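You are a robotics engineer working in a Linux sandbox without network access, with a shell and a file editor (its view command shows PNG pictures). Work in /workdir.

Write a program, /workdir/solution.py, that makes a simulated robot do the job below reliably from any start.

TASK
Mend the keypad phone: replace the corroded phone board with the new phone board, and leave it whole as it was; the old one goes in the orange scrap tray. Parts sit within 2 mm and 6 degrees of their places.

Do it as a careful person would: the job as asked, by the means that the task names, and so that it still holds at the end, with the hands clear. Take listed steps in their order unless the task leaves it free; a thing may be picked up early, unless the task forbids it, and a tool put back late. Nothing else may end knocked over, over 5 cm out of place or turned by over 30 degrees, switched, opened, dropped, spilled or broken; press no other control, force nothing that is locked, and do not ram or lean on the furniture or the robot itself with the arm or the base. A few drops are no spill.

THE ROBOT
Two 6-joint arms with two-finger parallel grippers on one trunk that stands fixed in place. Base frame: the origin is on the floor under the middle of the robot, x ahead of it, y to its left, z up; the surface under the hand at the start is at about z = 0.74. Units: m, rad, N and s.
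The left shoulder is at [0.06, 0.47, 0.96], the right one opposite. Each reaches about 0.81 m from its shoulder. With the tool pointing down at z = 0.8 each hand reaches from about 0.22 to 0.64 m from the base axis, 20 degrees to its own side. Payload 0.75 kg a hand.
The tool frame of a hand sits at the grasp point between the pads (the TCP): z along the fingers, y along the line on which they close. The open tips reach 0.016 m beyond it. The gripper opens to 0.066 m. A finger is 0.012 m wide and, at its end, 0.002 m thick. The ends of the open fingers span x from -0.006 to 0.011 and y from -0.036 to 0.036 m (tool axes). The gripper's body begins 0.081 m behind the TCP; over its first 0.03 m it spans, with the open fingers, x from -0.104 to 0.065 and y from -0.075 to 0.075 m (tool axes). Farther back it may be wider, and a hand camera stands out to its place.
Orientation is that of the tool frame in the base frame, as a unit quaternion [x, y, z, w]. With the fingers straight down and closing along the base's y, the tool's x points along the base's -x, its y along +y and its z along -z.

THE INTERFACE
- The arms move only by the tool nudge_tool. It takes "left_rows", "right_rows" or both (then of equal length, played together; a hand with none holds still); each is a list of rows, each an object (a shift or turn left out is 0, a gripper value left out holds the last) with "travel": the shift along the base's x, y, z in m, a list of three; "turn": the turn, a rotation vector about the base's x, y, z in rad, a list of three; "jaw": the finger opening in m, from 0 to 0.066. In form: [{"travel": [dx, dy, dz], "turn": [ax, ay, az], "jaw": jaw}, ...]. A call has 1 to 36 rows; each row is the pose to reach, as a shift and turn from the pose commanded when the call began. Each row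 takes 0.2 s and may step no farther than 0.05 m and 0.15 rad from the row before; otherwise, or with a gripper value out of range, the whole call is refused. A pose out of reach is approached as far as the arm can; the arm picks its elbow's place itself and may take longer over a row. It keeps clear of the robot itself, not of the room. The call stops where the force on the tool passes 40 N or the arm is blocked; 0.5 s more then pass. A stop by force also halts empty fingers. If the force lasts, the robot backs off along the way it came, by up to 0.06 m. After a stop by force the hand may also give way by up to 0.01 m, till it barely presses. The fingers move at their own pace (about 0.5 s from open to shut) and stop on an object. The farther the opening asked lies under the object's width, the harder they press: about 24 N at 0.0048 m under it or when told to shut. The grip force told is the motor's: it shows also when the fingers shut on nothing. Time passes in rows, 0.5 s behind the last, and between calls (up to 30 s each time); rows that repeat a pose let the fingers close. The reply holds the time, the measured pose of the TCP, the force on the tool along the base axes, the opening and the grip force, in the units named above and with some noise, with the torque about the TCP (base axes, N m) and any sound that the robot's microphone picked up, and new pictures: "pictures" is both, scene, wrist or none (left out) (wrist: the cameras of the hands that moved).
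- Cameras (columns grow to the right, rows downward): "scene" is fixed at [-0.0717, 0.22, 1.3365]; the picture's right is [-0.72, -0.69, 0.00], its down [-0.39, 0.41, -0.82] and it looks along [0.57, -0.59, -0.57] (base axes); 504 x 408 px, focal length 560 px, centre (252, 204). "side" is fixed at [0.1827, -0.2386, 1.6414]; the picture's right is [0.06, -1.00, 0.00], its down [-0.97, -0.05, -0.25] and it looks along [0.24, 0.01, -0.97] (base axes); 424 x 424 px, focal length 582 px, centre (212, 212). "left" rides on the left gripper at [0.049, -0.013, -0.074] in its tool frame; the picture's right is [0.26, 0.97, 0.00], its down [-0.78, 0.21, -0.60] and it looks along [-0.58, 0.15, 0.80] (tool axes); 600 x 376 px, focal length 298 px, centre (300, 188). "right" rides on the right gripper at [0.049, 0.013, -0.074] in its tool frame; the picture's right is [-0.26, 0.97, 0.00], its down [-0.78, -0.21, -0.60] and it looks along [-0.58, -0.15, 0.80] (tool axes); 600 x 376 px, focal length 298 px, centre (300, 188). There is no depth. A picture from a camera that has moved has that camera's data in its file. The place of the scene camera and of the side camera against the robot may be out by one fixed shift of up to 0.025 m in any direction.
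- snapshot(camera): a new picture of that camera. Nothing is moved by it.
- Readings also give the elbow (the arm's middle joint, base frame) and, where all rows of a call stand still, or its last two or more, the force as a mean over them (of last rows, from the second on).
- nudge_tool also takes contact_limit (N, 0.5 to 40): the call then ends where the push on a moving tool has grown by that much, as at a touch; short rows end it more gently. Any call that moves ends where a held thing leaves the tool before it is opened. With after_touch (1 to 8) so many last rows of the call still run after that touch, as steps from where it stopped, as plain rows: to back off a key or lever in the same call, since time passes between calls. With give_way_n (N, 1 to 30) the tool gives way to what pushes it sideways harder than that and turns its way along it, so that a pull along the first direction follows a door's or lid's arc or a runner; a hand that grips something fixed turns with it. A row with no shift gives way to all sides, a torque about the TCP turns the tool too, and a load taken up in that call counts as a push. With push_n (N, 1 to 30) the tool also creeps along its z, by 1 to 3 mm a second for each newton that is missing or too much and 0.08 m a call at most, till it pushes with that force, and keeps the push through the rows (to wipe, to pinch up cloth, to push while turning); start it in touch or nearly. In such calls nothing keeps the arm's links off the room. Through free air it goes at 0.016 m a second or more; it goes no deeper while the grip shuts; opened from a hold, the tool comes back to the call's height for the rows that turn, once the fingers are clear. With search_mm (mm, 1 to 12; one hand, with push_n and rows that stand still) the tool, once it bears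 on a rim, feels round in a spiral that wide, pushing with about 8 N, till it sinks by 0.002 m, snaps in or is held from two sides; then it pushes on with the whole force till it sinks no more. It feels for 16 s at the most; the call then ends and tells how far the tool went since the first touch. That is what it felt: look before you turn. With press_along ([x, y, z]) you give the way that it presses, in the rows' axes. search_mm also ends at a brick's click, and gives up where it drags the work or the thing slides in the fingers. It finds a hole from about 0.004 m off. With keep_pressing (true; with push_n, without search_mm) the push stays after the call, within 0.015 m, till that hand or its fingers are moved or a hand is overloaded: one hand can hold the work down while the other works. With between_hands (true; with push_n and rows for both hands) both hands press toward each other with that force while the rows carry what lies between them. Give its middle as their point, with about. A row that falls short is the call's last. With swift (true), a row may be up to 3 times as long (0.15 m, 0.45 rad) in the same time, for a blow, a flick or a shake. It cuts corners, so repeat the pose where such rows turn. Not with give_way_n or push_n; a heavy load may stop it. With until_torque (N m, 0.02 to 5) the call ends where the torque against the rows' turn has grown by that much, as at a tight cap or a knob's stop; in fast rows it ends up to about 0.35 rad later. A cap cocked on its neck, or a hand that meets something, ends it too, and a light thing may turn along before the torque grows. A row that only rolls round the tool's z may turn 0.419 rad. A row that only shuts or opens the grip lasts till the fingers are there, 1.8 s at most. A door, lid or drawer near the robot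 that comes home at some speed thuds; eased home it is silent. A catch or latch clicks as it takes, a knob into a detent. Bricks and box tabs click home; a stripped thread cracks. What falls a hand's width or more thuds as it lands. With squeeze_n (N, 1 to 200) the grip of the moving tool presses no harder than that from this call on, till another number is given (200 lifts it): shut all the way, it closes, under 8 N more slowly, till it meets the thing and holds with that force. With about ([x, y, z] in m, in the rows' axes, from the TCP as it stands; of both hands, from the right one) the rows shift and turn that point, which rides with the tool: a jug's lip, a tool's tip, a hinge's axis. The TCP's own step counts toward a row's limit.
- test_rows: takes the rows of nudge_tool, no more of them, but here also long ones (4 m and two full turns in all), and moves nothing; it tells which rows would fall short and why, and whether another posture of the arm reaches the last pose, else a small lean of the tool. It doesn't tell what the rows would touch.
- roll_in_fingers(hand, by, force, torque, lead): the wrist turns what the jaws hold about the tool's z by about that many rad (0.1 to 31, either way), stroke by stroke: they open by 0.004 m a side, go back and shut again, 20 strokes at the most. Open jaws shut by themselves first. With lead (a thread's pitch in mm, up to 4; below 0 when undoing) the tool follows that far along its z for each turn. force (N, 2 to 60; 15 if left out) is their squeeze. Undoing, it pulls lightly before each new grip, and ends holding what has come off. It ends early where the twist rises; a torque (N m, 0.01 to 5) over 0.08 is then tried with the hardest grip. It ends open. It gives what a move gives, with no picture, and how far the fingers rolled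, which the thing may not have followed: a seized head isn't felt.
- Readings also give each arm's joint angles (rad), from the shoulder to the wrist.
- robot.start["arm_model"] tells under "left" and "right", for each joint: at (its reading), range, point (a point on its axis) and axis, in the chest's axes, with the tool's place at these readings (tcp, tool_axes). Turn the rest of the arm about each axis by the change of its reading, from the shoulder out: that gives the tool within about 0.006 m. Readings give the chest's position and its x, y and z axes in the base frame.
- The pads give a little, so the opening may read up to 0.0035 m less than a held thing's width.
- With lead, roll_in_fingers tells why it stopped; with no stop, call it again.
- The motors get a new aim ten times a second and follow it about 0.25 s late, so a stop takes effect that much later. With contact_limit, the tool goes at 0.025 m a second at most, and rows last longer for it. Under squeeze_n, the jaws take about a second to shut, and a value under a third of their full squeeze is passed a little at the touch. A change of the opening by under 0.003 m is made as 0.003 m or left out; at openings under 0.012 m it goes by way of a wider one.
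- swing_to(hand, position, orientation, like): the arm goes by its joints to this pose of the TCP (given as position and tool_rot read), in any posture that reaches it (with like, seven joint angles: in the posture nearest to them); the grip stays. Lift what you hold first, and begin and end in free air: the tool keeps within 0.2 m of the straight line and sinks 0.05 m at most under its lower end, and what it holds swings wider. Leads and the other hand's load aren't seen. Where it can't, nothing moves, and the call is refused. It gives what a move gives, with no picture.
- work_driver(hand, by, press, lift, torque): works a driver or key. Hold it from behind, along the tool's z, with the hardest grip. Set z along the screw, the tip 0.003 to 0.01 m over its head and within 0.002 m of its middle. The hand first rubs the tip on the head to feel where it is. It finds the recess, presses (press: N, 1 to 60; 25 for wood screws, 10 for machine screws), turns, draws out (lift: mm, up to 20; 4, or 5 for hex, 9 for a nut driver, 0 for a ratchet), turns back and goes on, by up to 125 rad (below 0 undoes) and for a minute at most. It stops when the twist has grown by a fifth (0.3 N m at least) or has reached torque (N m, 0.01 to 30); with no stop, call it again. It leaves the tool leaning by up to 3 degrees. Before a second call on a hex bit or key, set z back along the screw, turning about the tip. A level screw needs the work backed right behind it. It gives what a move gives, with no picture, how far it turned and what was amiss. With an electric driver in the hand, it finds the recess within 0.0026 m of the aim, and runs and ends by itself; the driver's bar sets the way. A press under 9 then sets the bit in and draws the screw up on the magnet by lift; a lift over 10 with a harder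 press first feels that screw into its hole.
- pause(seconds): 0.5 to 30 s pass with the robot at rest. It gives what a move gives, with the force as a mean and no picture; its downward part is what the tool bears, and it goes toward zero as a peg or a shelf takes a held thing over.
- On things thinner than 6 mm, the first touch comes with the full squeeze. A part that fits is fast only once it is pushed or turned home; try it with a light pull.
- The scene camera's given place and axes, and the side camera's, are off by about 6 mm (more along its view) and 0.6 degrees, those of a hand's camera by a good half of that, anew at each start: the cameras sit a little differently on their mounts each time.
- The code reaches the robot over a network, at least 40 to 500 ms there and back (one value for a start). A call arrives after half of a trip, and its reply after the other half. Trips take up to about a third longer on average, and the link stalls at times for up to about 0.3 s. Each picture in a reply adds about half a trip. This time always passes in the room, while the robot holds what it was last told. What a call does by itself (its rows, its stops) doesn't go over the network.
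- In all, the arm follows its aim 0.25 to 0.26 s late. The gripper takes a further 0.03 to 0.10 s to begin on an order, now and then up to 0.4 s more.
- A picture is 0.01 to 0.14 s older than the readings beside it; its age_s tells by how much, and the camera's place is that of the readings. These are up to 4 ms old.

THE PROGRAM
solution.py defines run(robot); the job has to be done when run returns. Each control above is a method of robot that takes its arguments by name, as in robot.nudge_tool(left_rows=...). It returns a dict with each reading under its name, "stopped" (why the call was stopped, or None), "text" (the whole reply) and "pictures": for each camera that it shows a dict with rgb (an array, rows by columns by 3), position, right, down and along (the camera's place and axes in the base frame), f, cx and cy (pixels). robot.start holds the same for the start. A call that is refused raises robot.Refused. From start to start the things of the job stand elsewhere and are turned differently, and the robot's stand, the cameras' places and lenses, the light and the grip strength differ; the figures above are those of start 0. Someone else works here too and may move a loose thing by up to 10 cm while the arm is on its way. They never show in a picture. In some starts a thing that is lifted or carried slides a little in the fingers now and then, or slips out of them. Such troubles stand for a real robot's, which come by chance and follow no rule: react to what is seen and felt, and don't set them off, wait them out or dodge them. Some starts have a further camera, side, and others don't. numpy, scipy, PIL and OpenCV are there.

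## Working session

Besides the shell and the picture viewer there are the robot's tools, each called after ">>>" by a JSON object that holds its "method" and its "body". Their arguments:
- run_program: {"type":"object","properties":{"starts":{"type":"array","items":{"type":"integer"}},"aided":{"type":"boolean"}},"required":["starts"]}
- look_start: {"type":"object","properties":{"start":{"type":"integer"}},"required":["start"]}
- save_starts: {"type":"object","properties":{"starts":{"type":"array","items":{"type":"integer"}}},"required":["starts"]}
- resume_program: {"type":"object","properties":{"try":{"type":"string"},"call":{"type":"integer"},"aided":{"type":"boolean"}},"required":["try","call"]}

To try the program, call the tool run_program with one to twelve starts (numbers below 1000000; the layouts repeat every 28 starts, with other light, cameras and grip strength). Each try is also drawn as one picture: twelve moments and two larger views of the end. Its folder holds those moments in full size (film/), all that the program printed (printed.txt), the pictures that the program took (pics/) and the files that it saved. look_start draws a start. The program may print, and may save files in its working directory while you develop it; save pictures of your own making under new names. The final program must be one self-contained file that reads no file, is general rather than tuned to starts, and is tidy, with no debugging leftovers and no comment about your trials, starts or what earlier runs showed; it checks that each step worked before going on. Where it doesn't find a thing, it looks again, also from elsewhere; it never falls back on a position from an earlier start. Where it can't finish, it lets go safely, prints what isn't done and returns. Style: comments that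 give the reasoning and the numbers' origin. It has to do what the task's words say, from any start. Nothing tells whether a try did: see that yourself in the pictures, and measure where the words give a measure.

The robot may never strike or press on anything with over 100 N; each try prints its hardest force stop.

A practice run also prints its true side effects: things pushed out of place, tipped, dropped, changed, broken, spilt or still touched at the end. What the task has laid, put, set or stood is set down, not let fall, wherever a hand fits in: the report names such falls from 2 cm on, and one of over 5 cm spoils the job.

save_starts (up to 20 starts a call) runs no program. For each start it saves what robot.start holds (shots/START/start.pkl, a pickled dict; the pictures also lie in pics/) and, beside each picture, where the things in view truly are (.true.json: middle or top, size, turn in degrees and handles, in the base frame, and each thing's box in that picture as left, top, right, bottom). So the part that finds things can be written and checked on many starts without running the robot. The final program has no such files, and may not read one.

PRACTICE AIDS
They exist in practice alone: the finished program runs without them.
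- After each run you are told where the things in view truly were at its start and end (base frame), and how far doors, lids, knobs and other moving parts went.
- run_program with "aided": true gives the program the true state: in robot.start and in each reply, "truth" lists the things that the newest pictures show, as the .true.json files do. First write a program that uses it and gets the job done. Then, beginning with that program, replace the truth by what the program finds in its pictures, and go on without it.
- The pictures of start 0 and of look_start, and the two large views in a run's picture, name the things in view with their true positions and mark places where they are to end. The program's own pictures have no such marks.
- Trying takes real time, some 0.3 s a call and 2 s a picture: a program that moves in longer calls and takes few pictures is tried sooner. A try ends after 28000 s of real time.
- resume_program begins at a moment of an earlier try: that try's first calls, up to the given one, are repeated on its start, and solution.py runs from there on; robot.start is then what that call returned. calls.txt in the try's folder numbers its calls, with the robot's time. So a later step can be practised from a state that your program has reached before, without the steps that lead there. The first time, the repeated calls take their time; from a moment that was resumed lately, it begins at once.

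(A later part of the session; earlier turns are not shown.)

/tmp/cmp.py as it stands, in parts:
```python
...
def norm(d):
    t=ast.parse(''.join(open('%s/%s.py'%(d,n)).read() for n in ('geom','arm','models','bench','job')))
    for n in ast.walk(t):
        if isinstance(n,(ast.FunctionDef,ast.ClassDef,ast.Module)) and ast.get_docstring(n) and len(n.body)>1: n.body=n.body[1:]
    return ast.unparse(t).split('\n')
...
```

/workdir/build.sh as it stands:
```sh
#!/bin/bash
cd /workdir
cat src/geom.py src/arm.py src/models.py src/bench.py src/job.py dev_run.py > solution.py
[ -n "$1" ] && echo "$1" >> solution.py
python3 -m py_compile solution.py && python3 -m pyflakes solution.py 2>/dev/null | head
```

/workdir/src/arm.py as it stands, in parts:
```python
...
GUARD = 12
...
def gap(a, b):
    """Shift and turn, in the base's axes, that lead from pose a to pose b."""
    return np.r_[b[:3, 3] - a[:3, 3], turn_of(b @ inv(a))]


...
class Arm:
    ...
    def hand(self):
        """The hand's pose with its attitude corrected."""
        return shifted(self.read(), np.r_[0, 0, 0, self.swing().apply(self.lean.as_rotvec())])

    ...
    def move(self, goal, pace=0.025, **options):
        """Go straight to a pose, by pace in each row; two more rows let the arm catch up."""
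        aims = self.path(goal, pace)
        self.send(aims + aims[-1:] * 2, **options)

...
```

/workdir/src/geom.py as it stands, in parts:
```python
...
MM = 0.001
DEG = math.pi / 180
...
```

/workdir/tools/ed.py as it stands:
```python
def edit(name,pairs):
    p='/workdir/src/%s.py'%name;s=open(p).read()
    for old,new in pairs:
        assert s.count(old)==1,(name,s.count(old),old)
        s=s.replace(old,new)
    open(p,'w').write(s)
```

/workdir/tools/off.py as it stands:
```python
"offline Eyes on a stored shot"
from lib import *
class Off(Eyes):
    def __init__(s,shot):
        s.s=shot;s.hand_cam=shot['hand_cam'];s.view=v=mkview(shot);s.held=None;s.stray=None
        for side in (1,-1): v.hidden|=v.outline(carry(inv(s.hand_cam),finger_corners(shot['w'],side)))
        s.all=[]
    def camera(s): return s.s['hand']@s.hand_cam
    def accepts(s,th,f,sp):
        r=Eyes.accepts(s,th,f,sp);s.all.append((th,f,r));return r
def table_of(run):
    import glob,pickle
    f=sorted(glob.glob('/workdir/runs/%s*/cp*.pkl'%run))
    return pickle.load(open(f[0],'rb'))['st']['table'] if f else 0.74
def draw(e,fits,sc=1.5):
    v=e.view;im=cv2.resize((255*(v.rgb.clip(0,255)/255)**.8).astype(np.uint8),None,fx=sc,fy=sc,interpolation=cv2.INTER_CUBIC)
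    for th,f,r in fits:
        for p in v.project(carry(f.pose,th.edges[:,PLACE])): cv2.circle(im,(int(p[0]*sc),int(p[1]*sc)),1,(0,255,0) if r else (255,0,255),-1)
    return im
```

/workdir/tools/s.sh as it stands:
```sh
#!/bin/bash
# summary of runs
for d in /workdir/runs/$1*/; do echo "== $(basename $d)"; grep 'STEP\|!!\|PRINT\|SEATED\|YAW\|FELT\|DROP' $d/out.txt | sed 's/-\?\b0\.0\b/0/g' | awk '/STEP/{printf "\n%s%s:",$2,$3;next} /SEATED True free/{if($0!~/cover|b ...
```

```bash
cd /workdir; tools/s.sh 062_start121; tools/s.sh 062_start122; for r in runs/06[12]*; do echo -n "$(basename $r) "; grep -c "settle" $r/out.txt | tr '\n' ' '; grep "settle" $r/out.txt | awk '{s+=$2} END{printf "%d ", s}'; grep "PRINT.*calls" $r/out.txt; done
```

```text
== 062_start121
 <YAW 1.35>
0front: <!! 39 pop None>
1keypad:
2earpiece:
3screen:
4old:
5new: T 0.24 [-0.7 -0.7 -0.1|-0.3 -0.2 -0.1]; T free -0.03 [0.4 -0.5 -0.1|0.2 0 0.7];
6screen: T -0.33 [-0.1 -0.3 -0.4|-0.1 0.2 0.2]; f-0.2
7earpiece: <FELT 0.9 earpiece> T -0.77 [-0.4 0.1 -0.8|0 0.1 0.1]; f-0.1 f-0.0
8keypad: f0.0 f-0.0 F 1.99 [-0.2 -0.1 1.1|0.1 -1.8 -0.3]; F 2.03 [-0.2 -0.1 1.1|0 -2.0 -0.3]; F 2.03 [-0.2 -0.1 1.0|0 -2.0 -0.4]; F 2.09 [-0.3 0 1.0|0.2 -2.0 -0.6]; T 0.26 [-0.4 -0.6 0|0.3 -0.2 0.1]; f0.1 f-0.0 f0.6
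9front: T 1.13 [0.1 0.3 0.5|0.3 0.5 -0.1]; T free 1.32 [0.2 -0.2 1.0|0 0.3 -0.3];
10front: <!! 659 snap None> <PRINT c663 The phone is mended and the old board is in the tray.> <PRINT c663 calls 663 pics 113 689s>
== 062_start122
 <YAW -3.51>
0front: <!! 24 pop None>
1keypad:
2earpiece:
3screen:
4old:
5new: T 0.69 [-0.6 -0.5 0.5|-0.5 0 0.1]; T free -0.15 [0.5 -0.3 -0.3|0.3 0.1 0.3];
6screen: T 0.06 [0 -0.5 -0.2|-0.4 0.2 0.2]; f-0.2
7earpiece: <FELT 1.0 earpiece> <!! 402 None stopped in row 5 (right hand): the held thing left the too> <PRINT c402 a move was stopped in row 5 (right hand): the held thing le> <PRINT c403 the earpiece has slipped out of the fingers> <FELT -0.4 earpiece> f0.1 <FELT 0.8 earpiece> T -0.05 [-0.1 -0.2 -0.1|-0.6 -0.1 -0.2]; f0.1 f0.0
8keypad: f0.1 f-0.0 T 0.30 [-0.7 -0.6 0|-0.2 0.4 0.2]; f0.0 f-0.0 f0.2
9front: T 1.07 [-0.2 0.3 0.7|-0.3 0.2 -0.3]; T free 0.42 [0.1 -0.5 0.2|0.4 0 -0.4];
10front: <!! 666 snap None> <PRINT c670 The phone is mended and the old board is in the tray.> <PRINT c670 calls 670 pics 115 654s>
061_start100 56 310 PRINT c673 calls 673 pics 104 540s
061_start101 45 192 PRINT c532 calls 532 pics 95 519s
061_start102 51 206 PRINT c605 calls 605 pics 120 579s
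061_start103 49 179 PRINT c515 calls 515 pics 98 527s
061_start104 46 220 PRINT c562 calls 562 pics 95 511s
061_start105 51 282 PRINT c636 calls 636 pics 102 557s
061_start106 46 184 PRINT c542 calls 542 pics 103 509s
061_start107 59 281 PRINT c659 calls 659 pics 117 521s
061_start108 45 161 PRINT c504 calls 504 pics 97 486s
061_start109 44 180 PRINT c518 calls 518 pics 95 493s
061_start110 49 193 PRINT c534 calls 534 pics 99 510s
061_start111 63 211 PRINT c675 calls 675 pics 135 638s
062_start112 53 243 PRINT c634 calls 634 pics 115 584s
062_start113 45 185 PRINT c531 calls 531 pics 94 558s
062_start114 45 175 PRINT c527 calls 527 pics 101 552s
062_start115 50 176 PRINT c695 calls 695 pics 147 815s
062_start116 47 222 PRINT c561 calls 561 pics 96 545s
062_start117 51 165 PRINT c560 calls 560 pics 110 545s
062_start118 22 102 PRINT c218 calls 218 pics 33 181s
062_start119 44 201 PRINT c535 calls 535 pics 95 514s
062_start120 45 169 PRINT c502 calls 502 pics 94 518s
062_start121 56 294 PRINT c663 calls 663 pics 113 689s
062_start122 56 263 PRINT c670 calls 670 pics 115 654s
062_start123 46 201 PRINT c542 calls 542 pics 96 517s
```

```bash
cd /workdir; cp -r src src_v8; cd tools; python3 - <<'E'
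from ed import edit
edit('arm',[("""        if np.linalg.norm(gap(self.hand(), goal)[:3]) > 10 * MM:
            self.move(goal, pace=0.01, contact_limit=GUARD)
""","""        way = gap(self.hand(), goal)
        if np.linalg.norm(way[:3]) > 10 * MM or np.linalg.norm(way[3:]) > 5 * DEG:
            self.move(goal, pace=0.01, contact_limit=GUARD)
""")])
E
cat mnt2.py; cd ..; ./build.sh; ls shots | head -50
```

```text
from off import *
import glob,os,time
class A:
    def __init__(s,w): s.w=w
    def width(s): return s.w
for run in sorted(os.path.basename(p) for p in glob.glob('/workdir/runs/06[12]_*')):
    S=load(run)[:3];out=[]
    for s in S:
        e=Off(s);e.arm=A(s['w']);t=time.time();f=e.measure_mount();out.append('%d %s'%(f.hits,np.round(six(HAND_CAM@f.pose)[:3]*1e3,1)))
    print(run[-3:],*out,'%.1fs'%(time.time()-t))
0
1
10
11
12
13
14
15
16
17
18
19
2
20
21
22
23
24
25
26
27
3
4
5
5001
5002
5003
5004
5005
5006
5007
5008
5009
5010
5011
5012
5013
5014
5015
5016
5017
5018
5019
5020
6
7
8
9
```

>>> {"method": "run_program", "body": {"starts": [118,124,125,126,127,128,129,130,131,132,133,134]}}

```text
start 118: the program ran to its end; ended at 798 s after 600 calls; force stops 0; side effects: none; picture: runs/064_start118/film.png
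truly, at the start (base frame, m): new phone board middle [0.435, -0.133, 0.755], turned -94.0 degrees; small phone screen middle [0.467, -0.245, 0.782], turned -90.0 degrees; black keypad middle [0.418, -0.245, 0.783], turned -90.0 degrees; red front cover middle [0.445, -0.245, 0.78], turned -90.0 degrees; scrap top [0.445, -0.05, 0.744], turned -90.0 degrees; woofer middle [0.315, 0.105, 0.756], turned -90.0 degrees; woofer middle [0.405, 0.105, 0.756], turned -90.0 degrees; orange scrap tray middle [0.445, -0.05, 0.751], turned -90.0 degrees; blue board rest middle [0.434, -0.133, 0.746], turned -94.0 degrees; grey parts rest middle [0.43, -0.35, 0.746], turned -90.0 degrees; green parts rest middle [0.43, -0.425, 0.746], turned -90.0 degrees; tweeter middle [0.49, 0.105, 0.752], turned -90.0 degrees; grey front panel middle [0.405, 0.197, 0.748], turned -90.0 degrees; phone holder middle [0.445, -0.245, 0.762], turned -90.0 degrees; phone leaflet middle [0.624, -0.249, 0.887], turned -87.0 degrees; brown speaker cabinet middle [0.405, 0.3, 0.771], turned -90.0 degrees
truly, at the end (base frame, m): new phone board middle [0.446, -0.245, 0.779], turned -90.0 degrees; small phone screen middle [0.466, -0.245, 0.782], turned -90.0 degrees; black keypad middle [0.417, -0.245, 0.783], turned -90.0 degrees; red front cover middle [0.445, -0.245, 0.78], turned -90.0 degrees; corroded phone board middle [0.446, -0.05, 0.747], turned -90.0 degrees; scrap top [0.445, -0.05, 0.744], turned -90.0 degrees; phone holder middle [0.445, -0.245, 0.762], turned -90.0 degrees; phone leaflet middle [0.624, -0.249, 0.887], turned -87.0 degrees; grey parts rest middle [0.43, -0.35, 0.746], turned -90.0 degrees; blue board rest middle [0.434, -0.133, 0.746], turned -94.0 degrees; green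 parts rest middle [0.43, -0.425, 0.746], turned -90.0 degrees; orange scrap tray middle [0.445, -0.05, 0.751], turned -90.0 degrees; woofer middle [0.315, 0.105, 0.756], turned -90.0 degrees; brown speaker cabinet middle [0.405, 0.3, 0.771], turned -90.0 degrees; grey front panel middle [0.405, 0.197, 0.748], turned -90.0 degrees; woofer middle [0.405, 0.105, 0.756], turned -90.0 degrees
The phone is mended and the old board is in the tray.
calls 600 pics 99 742s

start 124: the program ran to its end; ended at 626 s after 463 calls; force stops 0; side effects: none; picture: runs/064_start124/film.png
truly, at the start (base frame, m): new phone board middle [0.425, -0.138, 0.755], turned -78.0 degrees; small phone screen middle [0.467, -0.245, 0.782], turned -90.0 degrees; black keypad middle [0.418, -0.245, 0.783], turned -90.0 degrees; red front cover middle [0.445, -0.245, 0.78], turned -90.0 degrees; scrap top [0.445, -0.05, 0.744], turned -90.0 degrees; woofer middle [0.315, 0.105, 0.756], turned -90.0 degrees; woofer middle [0.405, 0.105, 0.756], turned -90.0 degrees; orange scrap tray middle [0.445, -0.05, 0.751], turned -90.0 degrees; tweeter middle [0.49, 0.105, 0.752], turned -90.0 degrees; blue board rest middle [0.424, -0.138, 0.746], turned -78.0 degrees; grey front panel middle [0.405, 0.197, 0.748], turned -90.0 degrees; grey parts rest middle [0.43, -0.35, 0.746], turned -90.0 degrees; green parts rest middle [0.43, -0.425, 0.746], turned -90.0 degrees; phone holder middle [0.445, -0.245, 0.762], turned -90.0 degrees; brown speaker cabinet middle [0.405, 0.3, 0.771], turned -90.0 degrees; phone leaflet middle [0.624, -0.256, 0.887], turned -89.0 degrees
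truly, at the end (base frame, m): new phone board middle [0.446, -0.245, 0.779], turned -90.0 degrees; small phone screen middle [0.466, -0.245, 0.782], turned -90.0 degrees; black keypad middle [0.418, -0.245, 0.783], turned -90.0 degrees; red front cover middle [0.445, -0.245, 0.78], turned -90.0 degrees; corroded phone board middle [0.444, -0.053, 0.747], turned -90.0 degrees; scrap top [0.445, -0.051, 0.744], turned -90.0 degrees; phone holder middle [0.445, -0.245, 0.762], turned -90.0 degrees; phone leaflet middle [0.624, -0.256, 0.887], turned -89.0 degrees; grey parts rest middle [0.43, -0.35, 0.746], turned -90.0 degrees; blue board rest middle [0.424, -0.138, 0.746], turned -78.0 degrees; green parts rest middle [0.43, -0.425, 0.746], turned -90.0 degrees; orange scrap tray middle [0.445, -0.051, 0.751], turned -90.0 degrees; woofer middle [0.315, 0.105, 0.756], turned -90.0 degrees; brown speaker cabinet middle [0.405, 0.3, 0.771], turned -90.0 degrees; grey front panel middle [0.405, 0.197, 0.748], turned -90.0 degrees; woofer middle [0.405, 0.105, 0.756], turned -90.0 degrees
The phone is mended and the old board is in the tray.
calls 463 pics 91 586s

start 125: the program ran to its end; ended at 715 s after 513 calls; force stops 0; side effects: none; picture: runs/064_start125/film.png
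truly, at the start (base frame, m): new phone board middle [0.395, -0.15, 0.755], turned -87.0 degrees; small phone screen middle [0.467, -0.245, 0.782], turned -90.0 degrees; black keypad middle [0.418, -0.245, 0.783], turned -90.0 degrees; red front cover middle [0.445, -0.245, 0.78], turned -90.0 degrees; scrap top [0.445, -0.05, 0.744], turned -90.0 degrees; woofer middle [0.315, 0.105, 0.756], turned -90.0 degrees; orange scrap tray middle [0.445, -0.05, 0.751], turned -90.0 degrees; woofer middle [0.405, 0.105, 0.756], turned -90.0 degrees; blue board rest middle [0.394, -0.15, 0.746], turned -87.0 degrees; tweeter middle [0.49, 0.105, 0.752], turned -90.0 degrees; grey front panel middle [0.405, 0.197, 0.748], turned -90.0 degrees; phone holder middle [0.445, -0.245, 0.762], turned -90.0 degrees; grey parts rest middle [0.43, -0.35, 0.746], turned -90.0 degrees; green parts rest middle [0.43, -0.425, 0.746], turned -90.0 degrees; phone leaflet middle [0.626, -0.292, 0.887], turned -90.0 degrees; brown speaker cabinet middle [0.405, 0.3, 0.771], turned -90.0 degrees
truly, at the end (base frame, m): new phone board middle [0.445, -0.246, 0.779], turned -90.0 degrees; small phone screen middle [0.466, -0.246, 0.782], turned -90.0 degrees; black keypad middle [0.417, -0.246, 0.783], turned -90.0 degrees; red front cover middle [0.445, -0.245, 0.78], turned -90.0 degrees; corroded phone board middle [0.448, -0.048, 0.747], turned -89.0 degrees; scrap top [0.445, -0.049, 0.744], turned -90.0 degrees; phone holder middle [0.445, -0.245, 0.762], turned -90.0 degrees; blue board rest middle [0.394, -0.15, 0.746], turned -87.0 degrees; grey parts rest middle [0.43, -0.35, 0.746], turned -90.0 degrees; phone leaflet middle [0.626, -0.292, 0.887], turned -90.0 degrees; green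 parts rest middle [0.43, -0.425, 0.746], turned -90.0 degrees; orange scrap tray middle [0.445, -0.049, 0.751], turned -90.0 degrees; woofer middle [0.315, 0.105, 0.756], turned -90.0 degrees; brown speaker cabinet middle [0.405, 0.3, 0.771], turned -90.0 degrees; grey front panel middle [0.405, 0.197, 0.748], turned -90.0 degrees; woofer middle [0.405, 0.105, 0.756], turned -90.0 degrees
The phone is mended and the old board is in the tray.
calls 513 pics 98 657s

start 126: the program ran to its end; ended at 750 s after 572 calls; force stops 0; side effects: none; picture: runs/064_start126/film.png
truly, at the start (base frame, m): new phone board middle [0.415, -0.147, 0.755], turned -82.0 degrees; small phone screen middle [0.467, -0.245, 0.782], turned -90.0 degrees; black keypad middle [0.418, -0.245, 0.783], turned -90.0 degrees; red front cover middle [0.445, -0.245, 0.78], turned -90.0 degrees; scrap top [0.445, -0.05, 0.744], turned -90.0 degrees; woofer middle [0.315, 0.105, 0.756], turned -90.0 degrees; orange scrap tray middle [0.445, -0.05, 0.751], turned -90.0 degrees; woofer middle [0.405, 0.105, 0.756], turned -90.0 degrees; blue board rest middle [0.414, -0.147, 0.746], turned -82.0 degrees; tweeter middle [0.49, 0.105, 0.752], turned -90.0 degrees; grey front panel middle [0.405, 0.197, 0.748], turned -90.0 degrees; phone holder middle [0.445, -0.245, 0.762], turned -90.0 degrees; green parts rest middle [0.43, -0.425, 0.746], turned -90.0 degrees; grey parts rest middle [0.43, -0.35, 0.746], turned -90.0 degrees; phone leaflet middle [0.621, -0.257, 0.887], turned -93.0 degrees; brown speaker cabinet middle [0.405, 0.3, 0.771], turned -90.0 degrees
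truly, at the end (base frame, m): new phone board middle [0.445, -0.246, 0.779], turned -90.0 degrees; small phone screen middle [0.467, -0.246, 0.782], turned -90.0 degrees; black keypad middle [0.417, -0.246, 0.783], turned -90.0 degrees; red front cover middle [0.445, -0.245, 0.78], turned -90.0 degrees; corroded phone board middle [0.446, -0.052, 0.747], turned -90.0 degrees; scrap top [0.445, -0.051, 0.744], turned -90.0 degrees; phone holder middle [0.445, -0.245, 0.762], turned -90.0 degrees; phone leaflet middle [0.621, -0.257, 0.887], turned -93.0 degrees; blue board rest middle [0.414, -0.147, 0.746], turned -82.0 degrees; grey parts rest middle [0.43, -0.35, 0.746], turned -90.0 degrees; green parts rest middle [0.43, -0.425, 0.746], turned -90.0 degrees; orange scrap tray middle [0.445, -0.051, 0.751], turned -90.0 degrees; woofer middle [0.315, 0.105, 0.756], turned -90.0 degrees; brown speaker cabinet middle [0.405, 0.3, 0.771], turned -90.0 degrees; grey front panel middle [0.405, 0.197, 0.748], turned -90.0 degrees; woofer middle [0.405, 0.105, 0.756], turned -90.0 degrees
The phone is mended and the old board is in the tray.
calls 572 pics 97 670s

start 127: the program ran to its end; ended at 700 s after 562 calls; force stops 0; side effects: none; picture: runs/064_start127/film.png
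truly, at the start (base frame, m): new phone board middle [0.433, -0.142, 0.755], turned -103.0 degrees; small phone screen middle [0.467, -0.245, 0.782], turned -90.0 degrees; black keypad middle [0.418, -0.245, 0.783], turned -90.0 degrees; red front cover middle [0.445, -0.245, 0.78], turned -90.0 degrees; scrap top [0.445, -0.05, 0.744], turned -90.0 degrees; woofer middle [0.315, 0.105, 0.756], turned -90.0 degrees; woofer middle [0.405, 0.105, 0.756], turned -90.0 degrees; orange scrap tray middle [0.445, -0.05, 0.751], turned -90.0 degrees; blue board rest middle [0.432, -0.141, 0.746], turned -103.0 degrees; tweeter middle [0.49, 0.105, 0.752], turned -90.0 degrees; grey front panel middle [0.405, 0.197, 0.748], turned -90.0 degrees; phone holder middle [0.445, -0.245, 0.762], turned -90.0 degrees; grey parts rest middle [0.43, -0.35, 0.746], turned -90.0 degrees; green parts rest middle [0.43, -0.425, 0.746], turned -90.0 degrees; brown speaker cabinet middle [0.405, 0.3, 0.771], turned -90.0 degrees; phone leaflet middle [0.627, -0.291, 0.887], turned -91.0 degrees
truly, at the end (base frame, m): new phone board middle [0.446, -0.245, 0.779], turned -90.0 degrees; small phone screen middle [0.467, -0.244, 0.782], turned -90.0 degrees; black keypad middle [0.418, -0.245, 0.783], turned -90.0 degrees; red front cover middle [0.445, -0.245, 0.78], turned -90.0 degrees; corroded phone board middle [0.447, -0.051, 0.747], turned -89.0 degrees; scrap top [0.445, -0.05, 0.744], turned -90.0 degrees; phone holder middle [0.445, -0.245, 0.762], turned -90.0 degrees; blue board rest middle [0.432, -0.141, 0.746], turned -103.0 degrees; phone leaflet middle [0.627, -0.291, 0.887], turned -91.0 degrees; grey parts rest middle [0.43, -0.35, 0.746], turned -90.0 degrees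; green parts rest middle [0.43, -0.425, 0.746], turned -90.0 degrees; orange scrap tray middle [0.445, -0.05, 0.751], turned -90.0 degrees; woofer middle [0.315, 0.105, 0.756], turned -90.0 degrees; brown speaker cabinet middle [0.405, 0.3, 0.771], turned -90.0 degrees; grey front panel middle [0.405, 0.197, 0.748], turned -90.0 degrees; woofer middle [0.405, 0.105, 0.756], turned -90.0 degrees
The phone is mended and the old board is in the tray.
calls 562 pics 98 639s

start 128: the program ran to its end; ended at 729 s after 538 calls; force stops 0; side effects: none; picture: runs/064_start128/film.png
truly, at the start (base frame, m): new phone board middle [0.429, -0.146, 0.755], turned -90.0 degrees; small phone screen middle [0.517, -0.245, 0.782], turned -90.0 degrees; black keypad middle [0.468, -0.245, 0.783], turned -90.0 degrees; red front cover middle [0.495, -0.245, 0.78], turned -90.0 degrees; scrap top [0.495, -0.05, 0.744], turned -90.0 degrees; woofer middle [0.365, 0.105, 0.756], turned -90.0 degrees; woofer middle [0.455, 0.105, 0.756], turned -90.0 degrees; green parts rest middle [0.48, -0.425, 0.746], turned -90.0 degrees; grey parts rest middle [0.48, -0.35, 0.746], turned -90.0 degrees; orange scrap tray middle [0.495, -0.05, 0.751], turned -90.0 degrees; blue board rest middle [0.428, -0.146, 0.746], turned -90.0 degrees; tweeter middle [0.54, 0.105, 0.752], turned -90.0 degrees; grey front panel middle [0.455, 0.197, 0.748], turned -90.0 degrees; phone holder middle [0.495, -0.245, 0.762], turned -90.0 degrees; brown speaker cabinet middle [0.455, 0.3, 0.771], turned -90.0 degrees; phone leaflet middle [0.673, -0.218, 0.887], turned -88.0 degrees
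truly, at the end (base frame, m): new phone board middle [0.496, -0.245, 0.779], turned -89.0 degrees; small phone screen middle [0.517, -0.244, 0.782], turned -89.0 degrees; black keypad middle [0.468, -0.245, 0.783], turned -90.0 degrees; red front cover middle [0.495, -0.245, 0.78], turned -90.0 degrees; corroded phone board middle [0.497, -0.052, 0.747], turned -91.0 degrees; scrap top [0.495, -0.052, 0.744], turned -90.0 degrees; phone holder middle [0.495, -0.245, 0.762], turned -90.0 degrees; phone leaflet middle [0.673, -0.218, 0.887], turned -88.0 degrees; grey parts rest middle [0.48, -0.35, 0.746], turned -90.0 degrees; blue board rest middle [0.428, -0.146, 0.746], turned -90.0 degrees; green parts rest middle [0.48, -0.425, 0.746], turned -90.0 degrees; orange scrap tray middle [0.495, -0.052, 0.751], turned -90.0 degrees; woofer middle [0.365, 0.105, 0.756], turned -90.0 degrees; brown speaker cabinet middle [0.455, 0.3, 0.771], turned -90.0 degrees; grey front panel middle [0.455, 0.197, 0.748], turned -90.0 degrees; woofer middle [0.455, 0.105, 0.756], turned -90.0 degrees
The phone is mended and the old board is in the tray.
calls 538 pics 101 686s

start 129: the program ran to its end; ended at 734 s after 551 calls; force stops 0; side effects: none; picture: runs/064_start129/film.png
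truly, at the start (base frame, m): new phone board middle [0.41, -0.145, 0.755], turned -90.0 degrees; small phone screen middle [0.467, -0.245, 0.782], turned -90.0 degrees; black keypad middle [0.418, -0.245, 0.783], turned -90.0 degrees; red front cover middle [0.445, -0.245, 0.78], turned -90.0 degrees; scrap top [0.445, -0.05, 0.744], turned -90.0 degrees; woofer middle [0.315, 0.105, 0.756], turned -90.0 degrees; woofer middle [0.405, 0.105, 0.756], turned -90.0 degrees; orange scrap tray middle [0.445, -0.05, 0.751], turned -90.0 degrees; blue board rest middle [0.409, -0.145, 0.746], turned -90.0 degrees; tweeter middle [0.49, 0.105, 0.752], turned -90.0 degrees; grey front panel middle [0.405, 0.197, 0.748], turned -90.0 degrees; phone holder middle [0.445, -0.245, 0.762], turned -90.0 degrees; grey parts rest middle [0.43, -0.35, 0.746], turned -90.0 degrees; green parts rest middle [0.43, -0.425, 0.746], turned -90.0 degrees; phone leaflet middle [0.624, -0.16, 0.887], turned -93.0 degrees; brown speaker cabinet middle [0.405, 0.3, 0.771], turned -90.0 degrees
truly, at the end (base frame, m): new phone board middle [0.447, -0.245, 0.779], turned -90.0 degrees; small phone screen middle [0.468, -0.245, 0.782], turned -90.0 degrees; black keypad middle [0.418, -0.245, 0.783], turned -90.0 degrees; red front cover middle [0.445, -0.245, 0.78], turned -90.0 degrees; corroded phone board middle [0.445, -0.052, 0.747], turned -90.0 degrees; scrap top [0.445, -0.051, 0.744], turned -90.0 degrees; phone holder middle [0.445, -0.245, 0.762], turned -90.0 degrees; blue board rest middle [0.409, -0.145, 0.746], turned -90.0 degrees; grey parts rest middle [0.43, -0.35, 0.746], turned -90.0 degrees; phone leaflet middle [0.624, -0.16, 0.887], turned -93.0 degrees; green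 parts rest middle [0.43, -0.425, 0.746], turned -90.0 degrees; orange scrap tray middle [0.445, -0.051, 0.751], turned -90.0 degrees; woofer middle [0.315, 0.105, 0.756], turned -90.0 degrees; brown speaker cabinet middle [0.405, 0.3, 0.771], turned -90.0 degrees; grey front panel middle [0.405, 0.197, 0.748], turned -90.0 degrees; woofer middle [0.405, 0.105, 0.756], turned -90.0 degrees
The phone is mended and the old board is in the tray.
calls 551 pics 98 657s

start 130: the program ran to its end; ended at 701 s after 589 calls; force stops 0; side effects: none; picture: runs/064_start130/film.png
truly, at the start (base frame, m): new phone board middle [0.456, -0.156, 0.755], turned -88.0 degrees; small phone screen middle [0.467, -0.245, 0.782], turned -90.0 degrees; black keypad middle [0.418, -0.245, 0.783], turned -90.0 degrees; red front cover middle [0.445, -0.245, 0.78], turned -90.0 degrees; scrap top [0.445, -0.05, 0.744], turned -90.0 degrees; woofer middle [0.315, 0.105, 0.756], turned -90.0 degrees; woofer middle [0.405, 0.105, 0.756], turned -90.0 degrees; orange scrap tray middle [0.445, -0.05, 0.751], turned -90.0 degrees; tweeter middle [0.49, 0.105, 0.752], turned -90.0 degrees; grey front panel middle [0.405, 0.197, 0.748], turned -90.0 degrees; blue board rest middle [0.455, -0.156, 0.746], turned -88.0 degrees; phone holder middle [0.445, -0.245, 0.762], turned -90.0 degrees; brown speaker cabinet middle [0.405, 0.3, 0.771], turned -90.0 degrees; green parts rest middle [0.43, -0.425, 0.746], turned -90.0 degrees; grey parts rest middle [0.43, -0.35, 0.746], turned -90.0 degrees; phone leaflet middle [0.617, -0.301, 0.887], turned -87.0 degrees
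truly, at the end (base frame, m): new phone board middle [0.446, -0.245, 0.779], turned -89.0 degrees; small phone screen middle [0.467, -0.245, 0.782], turned -89.0 degrees; black keypad middle [0.418, -0.245, 0.783], turned -90.0 degrees; red front cover middle [0.445, -0.245, 0.78], turned -90.0 degrees; corroded phone board middle [0.45, -0.051, 0.747], turned -89.0 degrees; scrap top [0.445, -0.051, 0.744], turned -90.0 degrees; phone holder middle [0.445, -0.245, 0.762], turned -90.0 degrees; blue board rest middle [0.455, -0.156, 0.746], turned -88.0 degrees; phone leaflet middle [0.617, -0.301, 0.887], turned -87.0 degrees; grey parts rest middle [0.43, -0.35, 0.746], turned -90.0 degrees; green parts rest middle [0.43, -0.425, 0.746], turned -90.0 degrees; orange scrap tray middle [0.445, -0.051, 0.751], turned -90.0 degrees; woofer middle [0.315, 0.105, 0.756], turned -90.0 degrees; brown speaker cabinet middle [0.405, 0.3, 0.771], turned -90.0 degrees; grey front panel middle [0.405, 0.197, 0.748], turned -90.0 degrees; woofer middle [0.405, 0.105, 0.756], turned -90.0 degrees
The phone is mended and the old board is in the tray.
calls 589 pics 101 648s

start 131: the program ran to its end; ended at 836 s after 503 calls; force stops 0; side effects: none; picture: runs/064_start131/film.png
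truly, at the start (base frame, m): new phone board middle [0.464, -0.144, 0.755], turned -81.0 degrees; small phone screen middle [0.467, -0.245, 0.782], turned -90.0 degrees; black keypad middle [0.418, -0.245, 0.783], turned -90.0 degrees; red front cover middle [0.445, -0.245, 0.78], turned -90.0 degrees; scrap top [0.445, -0.05, 0.744], turned -90.0 degrees; woofer middle [0.315, 0.105, 0.756], turned -90.0 degrees; orange scrap tray middle [0.445, -0.05, 0.751], turned -90.0 degrees; woofer middle [0.405, 0.105, 0.756], turned -90.0 degrees; blue board rest middle [0.463, -0.145, 0.746], turned -81.0 degrees; tweeter middle [0.49, 0.105, 0.752], turned -90.0 degrees; phone holder middle [0.445, -0.245, 0.762], turned -90.0 degrees; grey front panel middle [0.405, 0.197, 0.748], turned -90.0 degrees; green parts rest middle [0.43, -0.425, 0.746], turned -90.0 degrees; grey parts rest middle [0.43, -0.35, 0.746], turned -90.0 degrees; phone leaflet middle [0.622, -0.217, 0.887], turned -89.0 degrees; brown speaker cabinet middle [0.405, 0.3, 0.771], turned -90.0 degrees
truly, at the end (base frame, m): new phone board middle [0.446, -0.244, 0.779], turned -90.0 degrees; small phone screen middle [0.467, -0.244, 0.782], turned -90.0 degrees; black keypad middle [0.418, -0.245, 0.783], turned -90.0 degrees; red front cover middle [0.445, -0.245, 0.78], turned -90.0 degrees; corroded phone board middle [0.447, -0.05, 0.747], turned -90.0 degrees; scrap top [0.445, -0.05, 0.744], turned -90.0 degrees; phone holder middle [0.445, -0.245, 0.762], turned -90.0 degrees; phone leaflet middle [0.622, -0.217, 0.887], turned -89.0 degrees; blue board rest middle [0.463, -0.145, 0.746], turned -81.0 degrees; grey parts rest middle [0.43, -0.35, 0.746], turned -90.0 degrees; green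 parts rest middle [0.43, -0.425, 0.746], turned -90.0 degrees; orange scrap tray middle [0.445, -0.05, 0.751], turned -90.0 degrees; woofer middle [0.315, 0.105, 0.756], turned -90.0 degrees; brown speaker cabinet middle [0.405, 0.3, 0.771], turned -90.0 degrees; grey front panel middle [0.405, 0.197, 0.748], turned -90.0 degrees; woofer middle [0.405, 0.105, 0.756], turned -90.0 degrees
The phone is mended and the old board is in the tray.
calls 503 pics 94 706s

start 132: the program ran to its end; ended at 806 s after 606 calls; force stops 0; side effects: none; picture: runs/064_start132/film.png
truly, at the start (base frame, m): new phone board middle [0.378, -0.145, 0.755], turned -77.0 degrees; small phone screen middle [0.467, -0.245, 0.782], turned -90.0 degrees; black keypad middle [0.418, -0.245, 0.783], turned -90.0 degrees; red front cover middle [0.445, -0.245, 0.78], turned -90.0 degrees; scrap top [0.445, -0.05, 0.744], turned -90.0 degrees; woofer middle [0.315, 0.105, 0.756], turned -90.0 degrees; woofer middle [0.405, 0.105, 0.756], turned -90.0 degrees; orange scrap tray middle [0.445, -0.05, 0.751], turned -90.0 degrees; grey parts rest middle [0.43, -0.35, 0.746], turned -90.0 degrees; tweeter middle [0.49, 0.105, 0.752], turned -90.0 degrees; phone holder middle [0.445, -0.245, 0.762], turned -90.0 degrees; blue board rest middle [0.377, -0.145, 0.746], turned -77.0 degrees; green parts rest middle [0.43, -0.425, 0.746], turned -90.0 degrees; grey front panel middle [0.405, 0.197, 0.748], turned -90.0 degrees; phone leaflet middle [0.628, -0.27, 0.887], turned -88.0 degrees; brown speaker cabinet middle [0.405, 0.3, 0.771], turned -90.0 degrees
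truly, at the end (base frame, m): new phone board middle [0.445, -0.246, 0.779], turned -90.0 degrees; small phone screen middle [0.466, -0.245, 0.782], turned -90.0 degrees; black keypad middle [0.417, -0.246, 0.783], turned -90.0 degrees; red front cover middle [0.445, -0.245, 0.78], turned -90.0 degrees; corroded phone board middle [0.447, -0.051, 0.747], turned -89.0 degrees; scrap top [0.445, -0.051, 0.744], turned -90.0 degrees; phone holder middle [0.445, -0.245, 0.762], turned -90.0 degrees; phone leaflet middle [0.628, -0.27, 0.887], turned -88.0 degrees; grey parts rest middle [0.43, -0.35, 0.746], turned -90.0 degrees; blue board rest middle [0.377, -0.145, 0.746], turned -77.0 degrees; green parts rest middle [0.43, -0.425, 0.746], turned -90.0 degrees; orange scrap tray middle [0.445, -0.051, 0.751], turned -90.0 degrees; woofer middle [0.315, 0.105, 0.756], turned -90.0 degrees; brown speaker cabinet middle [0.405, 0.3, 0.771], turned -90.0 degrees; grey front panel middle [0.405, 0.197, 0.748], turned -90.0 degrees; woofer middle [0.405, 0.105, 0.756], turned -90.0 degrees
The phone is mended and the old board is in the tray.
calls 606 pics 105 753s

start 133: the program ran to its end; ended at 657 s after 577 calls; force stops 0; side effects: none; picture: runs/064_start133/film.png
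truly, at the start (base frame, m): new phone board middle [0.471, -0.139, 0.755], turned -94.0 degrees; small phone screen middle [0.467, -0.245, 0.782], turned -90.0 degrees; black keypad middle [0.418, -0.245, 0.783], turned -90.0 degrees; red front cover middle [0.445, -0.245, 0.78], turned -90.0 degrees; scrap top [0.445, -0.05, 0.744], turned -90.0 degrees; woofer middle [0.315, 0.105, 0.756], turned -90.0 degrees; woofer middle [0.405, 0.105, 0.756], turned -90.0 degrees; orange scrap tray middle [0.445, -0.05, 0.751], turned -90.0 degrees; tweeter middle [0.49, 0.105, 0.752], turned -90.0 degrees; blue board rest middle [0.47, -0.139, 0.746], turned -94.0 degrees; green parts rest middle [0.43, -0.425, 0.746], turned -90.0 degrees; grey parts rest middle [0.43, -0.35, 0.746], turned -90.0 degrees; grey front panel middle [0.405, 0.197, 0.748], turned -90.0 degrees; phone holder middle [0.445, -0.245, 0.762], turned -90.0 degrees; phone leaflet middle [0.616, -0.234, 0.887], turned -91.0 degrees; brown speaker cabinet middle [0.405, 0.3, 0.771], turned -90.0 degrees
truly, at the end (base frame, m): new phone board middle [0.446, -0.245, 0.779], turned -90.0 degrees; small phone screen middle [0.466, -0.246, 0.782], turned -90.0 degrees; black keypad middle [0.418, -0.245, 0.783], turned -90.0 degrees; red front cover middle [0.445, -0.245, 0.78], turned -90.0 degrees; corroded phone board middle [0.448, -0.05, 0.747], turned -90.0 degrees; scrap top [0.445, -0.05, 0.744], turned -90.0 degrees; phone holder middle [0.445, -0.245, 0.762], turned -90.0 degrees; phone leaflet middle [0.616, -0.234, 0.887], turned -91.0 degrees; grey parts rest middle [0.43, -0.35, 0.746], turned -90.0 degrees; blue board rest middle [0.471, -0.139, 0.746], turned -94.0 degrees; green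 parts rest middle [0.43, -0.425, 0.746], turned -90.0 degrees; orange scrap tray middle [0.445, -0.05, 0.751], turned -90.0 degrees; woofer middle [0.315, 0.105, 0.756], turned -90.0 degrees; brown speaker cabinet middle [0.405, 0.3, 0.771], turned -90.0 degrees; grey front panel middle [0.405, 0.197, 0.748], turned -90.0 degrees; woofer middle [0.405, 0.105, 0.756], turned -90.0 degrees
The phone is mended and the old board is in the tray.
calls 577 pics 102 617s

start 134: the program ran to its end; ended at 955 s after 586 calls; force stops 0; side effects: none; picture: runs/064_start134/film.png
truly, at the start (base frame, m): new phone board middle [0.466, -0.143, 0.755], turned -91.0 degrees; small phone screen middle [0.517, -0.245, 0.782], turned -90.0 degrees; black keypad middle [0.468, -0.245, 0.783], turned -90.0 degrees; red front cover middle [0.495, -0.245, 0.78], turned -90.0 degrees; scrap top [0.495, -0.05, 0.744], turned -90.0 degrees; woofer middle [0.365, 0.105, 0.756], turned -90.0 degrees; woofer middle [0.455, 0.105, 0.756], turned -90.0 degrees; orange scrap tray middle [0.495, -0.05, 0.751], turned -90.0 degrees; blue board rest middle [0.465, -0.143, 0.746], turned -91.0 degrees; green parts rest middle [0.48, -0.425, 0.746], turned -90.0 degrees; grey parts rest middle [0.48, -0.35, 0.746], turned -90.0 degrees; grey front panel middle [0.455, 0.197, 0.748], turned -90.0 degrees; tweeter middle [0.54, 0.105, 0.752], turned -90.0 degrees; phone holder middle [0.495, -0.245, 0.762], turned -90.0 degrees; brown speaker cabinet middle [0.455, 0.3, 0.771], turned -90.0 degrees; phone leaflet middle [0.682, -0.185, 0.887], turned -91.0 degrees
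truly, at the end (base frame, m): new phone board middle [0.496, -0.245, 0.779], turned -91.0 degrees; small phone screen middle [0.516, -0.246, 0.782], turned -90.0 degrees; black keypad middle [0.468, -0.246, 0.783], turned -90.0 degrees; red front cover middle [0.495, -0.245, 0.78], turned -90.0 degrees; corroded phone board middle [0.5, -0.052, 0.747], turned -90.0 degrees; scrap top [0.495, -0.053, 0.744], turned -90.0 degrees; phone holder middle [0.495, -0.245, 0.762], turned -90.0 degrees; blue board rest middle [0.465, -0.143, 0.746], turned -91.0 degrees; grey parts rest middle [0.48, -0.352, 0.746], turned -90.0 degrees; phone leaflet middle [0.682, -0.185, 0.887], turned -91.0 degrees; green parts rest middle [0.48, -0.425, 0.746], turned -90.0 degrees; orange scrap tray middle [0.495, -0.053, 0.751], turned -90.0 degrees; woofer middle [0.365, 0.105, 0.756], turned -90.0 degrees; brown speaker cabinet middle [0.455, 0.3, 0.771], turned -90.0 degrees; grey front panel middle [0.455, 0.197, 0.748], turned -90.0 degrees; woofer middle [0.455, 0.105, 0.756], turned -90.0 degrees
a move was stopped in row 4 (right hand): the held thing left the tool; the commanded pose
the keypad has slipped out of the fingers
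The phone is mended and the old board is in the tray.
calls 586 pics 107 844s
```

```bash
cd /workdir; tools/s.sh 064 | grep -v "^[0-4][a-z]*:$" | sed 's/\[[^]]*\]//g; s/<PRINT c[0-9]* The phone.*//' | tr '\n' ' ' | sed 's/== /\n/g' | cut -c1-520
```

```text
064_start118  <YAW -2.04> 0front: <!! 29 pop None> 5new: T 0.29 ; T free 0.30 ; 6screen: T -0.18 ; f-0.1 7earpiece: <FELT 1.2 earpiece> T -0.16 ; f-0.1 f-0.0 8keypad: f-0.2 f-0.0 T 0.11 ; f0.1 f-0.0 f1.0 9front: T 1.21 ; T free 0.98 ; 10front: <!! 596 snap None>  
064_start124  <YAW -1.14> 0front: <!! 20 pop None> 5new: T 0.56 ; T free -0.06 ; 6screen: T 0.05 ; f-0.2 7earpiece: <FELT 0.7 earpiece> T -0.00 ; f0.1 f0.0 8keypad: f0.3 f-0.0 T 0.19 ; f-0.1 f-0.0 f0.2 9front: T 1.32 ; T free 0.48 ; 10front: <!! 459 snap None>  
064_start125  <YAW -1.70> 0front: <!! 24 pop None> 5new: T 0.34 ; T free 0.21 ; 6screen: T -0.18 ; f-0.2 7earpiece: <FELT -0.1 earpiece> T -0.57 ; f-0.1 f-0.0 8keypad: f0.1 f-0.0 T -0.09 ; f0.3 f-0.0 f0.9 9front: T 1.22 ; T free 1.12 ; 10front: <!! 509 snap None>  
064_start126  <YAW -2.94> 0front: <!! 49 pop None> 5new: T 0.11 ; T free -0.10 ; 6screen: T 0.94 ; f-0.3 7earpiece: <FELT 0.2 earpiece> T -0.09 ; f0.0 f0.0 8keypad: f0.2 f-0.0 T 0.76 ; f0.3 f-0.0 f0.8 9front: T 1.13 ; T free 0.52 ; 10front: <!! 568 snap None>  
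064_start127  <YAW 0.01> 0front: <!! 27 pop None> 5new: T 0.39 ; T free 0.37 ; 6screen: T -0.32 ; f-0.2 7earpiece: <FELT 0.8 earpiece> T -1.76 ; f-0.0 f-0.0 8keypad: f-0.3 f-0.0 T 0.13 ; f-0.0 f-0.0 f0.3 9front: T 1.36 ; T free 0.58 ; 10front: <!! 558 snap None>  
064_start128  <YAW 0.15> 0front: <!! 39 pop None> 5new: T -0.20 ; T free -0.07 ; 6screen: T 0.02 ; f-0.1 7earpiece: <FELT 0.3 earpiece> T -0.85 ; f0.1 f0.0 8keypad: f0.1 f-0.0 T 0.38 ; f0.0 f-0.0 f0.4 9front: T 1.13 ; T free 0.58 ; 10front: <!! 534 snap None>  
064_start129  <YAW 3.98> 0front: <!! 25 pop None> 5new: T 1.10 ; T free 0.27 ; 6screen: T -0.36 ; f-0.3 7earpiece: <FELT 0.6 earpiece> T -0.40 ; f-0.1 f-0.0 8keypad: f-0.0 f-0.0 T -0.02 ; f0.4 f-0.0 f1.1 9front: T 1.32 ; T free 1.47 ; 10front: <!! 547 snap None>  
064_start130  <YAW -1.12> 0front: <!! 58 pop None> 5new: T 0.05 ; T free -0.23 ; 6screen: T -0.09 ; f-0.2 7earpiece: <FELT 0.9 earpiece> T -0.28 ; f0.1 f0.0 8keypad: f0.2 f-0.0 F 1.73 ; T 0.84 ; f0.2 f-0.0 f0.9 9front: T 1.51 ; T free 1.35 ; 10front: <!! 585 snap None>  
064_start131  <YAW -5.70> 0front: <!! 44 pop None> 5new: T 0.32 ; T free 0.27 ; 6screen: T -0.41 ; f-0.3 7earpiece: <FELT 0.8 earpiece> T -1.61 ; f-0.3 f-0.0 8keypad: f-0.3 f-0.0 T -0.03 ; f-0.0 f-0.0 f0.4 9front: T 0.73 ; T free 0.24 ; 10front: <!! 499 snap None>  
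064_start132  <YAW -0.56> 0front: <!! 29 pop None> 5new: T -0.24 ; T free -0.28 ; 6screen: T 0.20 ; f-0.2 7earpiece: <FELT 0.1 earpiece> T -0.67 ; f-0.1 f0.0 8keypad: f0.1 f-0.0 T 0.01 ; f0.2 f-0.0 f0.9 9front: T 1.30 ; T free 1.21 ; 10front: <!! 602 snap None>  
064_start133  <YAW -1.45> 0front: <!! 20 pop None> 5new: T 0.69 ; T free -0.11 ; 6screen: T -0.06 ; f-0.2 7earpiece: <FELT 0.5 earpiece> T -0.64 ; f-0.1 f0.0 8keypad: f0.1 f-0.0 F 1.75 ; T -0.01 ; f0.0 f-0.0 f0.3 9front: T 0.77 ; T free 0.46 ; 10front: <!! 573 snap None>  
064_start134  <YAW 0.27> 0front: <!! 29 pop None> 1keypad: <!! 72 None stopped in row 4 (right hand): the held thing left the tool> <PRINT c72 a move was stopped in row 4 (right hand): the held thing lef> <PRINT c73 the keypad has slipped out of the fingers> 5new: T 0.01 ; T free -0.04 ; 6screen: T -0.23 ; f-0.2 7earpiece: <FELT 1.9 earpiece> T -0.12 ; f-0.1 f-0.0 8keypad: f-0.0 f-0.0 T 0.31 ; f0.0 f-0.0 f0.4 9front: T 0.68 ; T free 0.46 ; 10front: <!! 582 snap None>  
```

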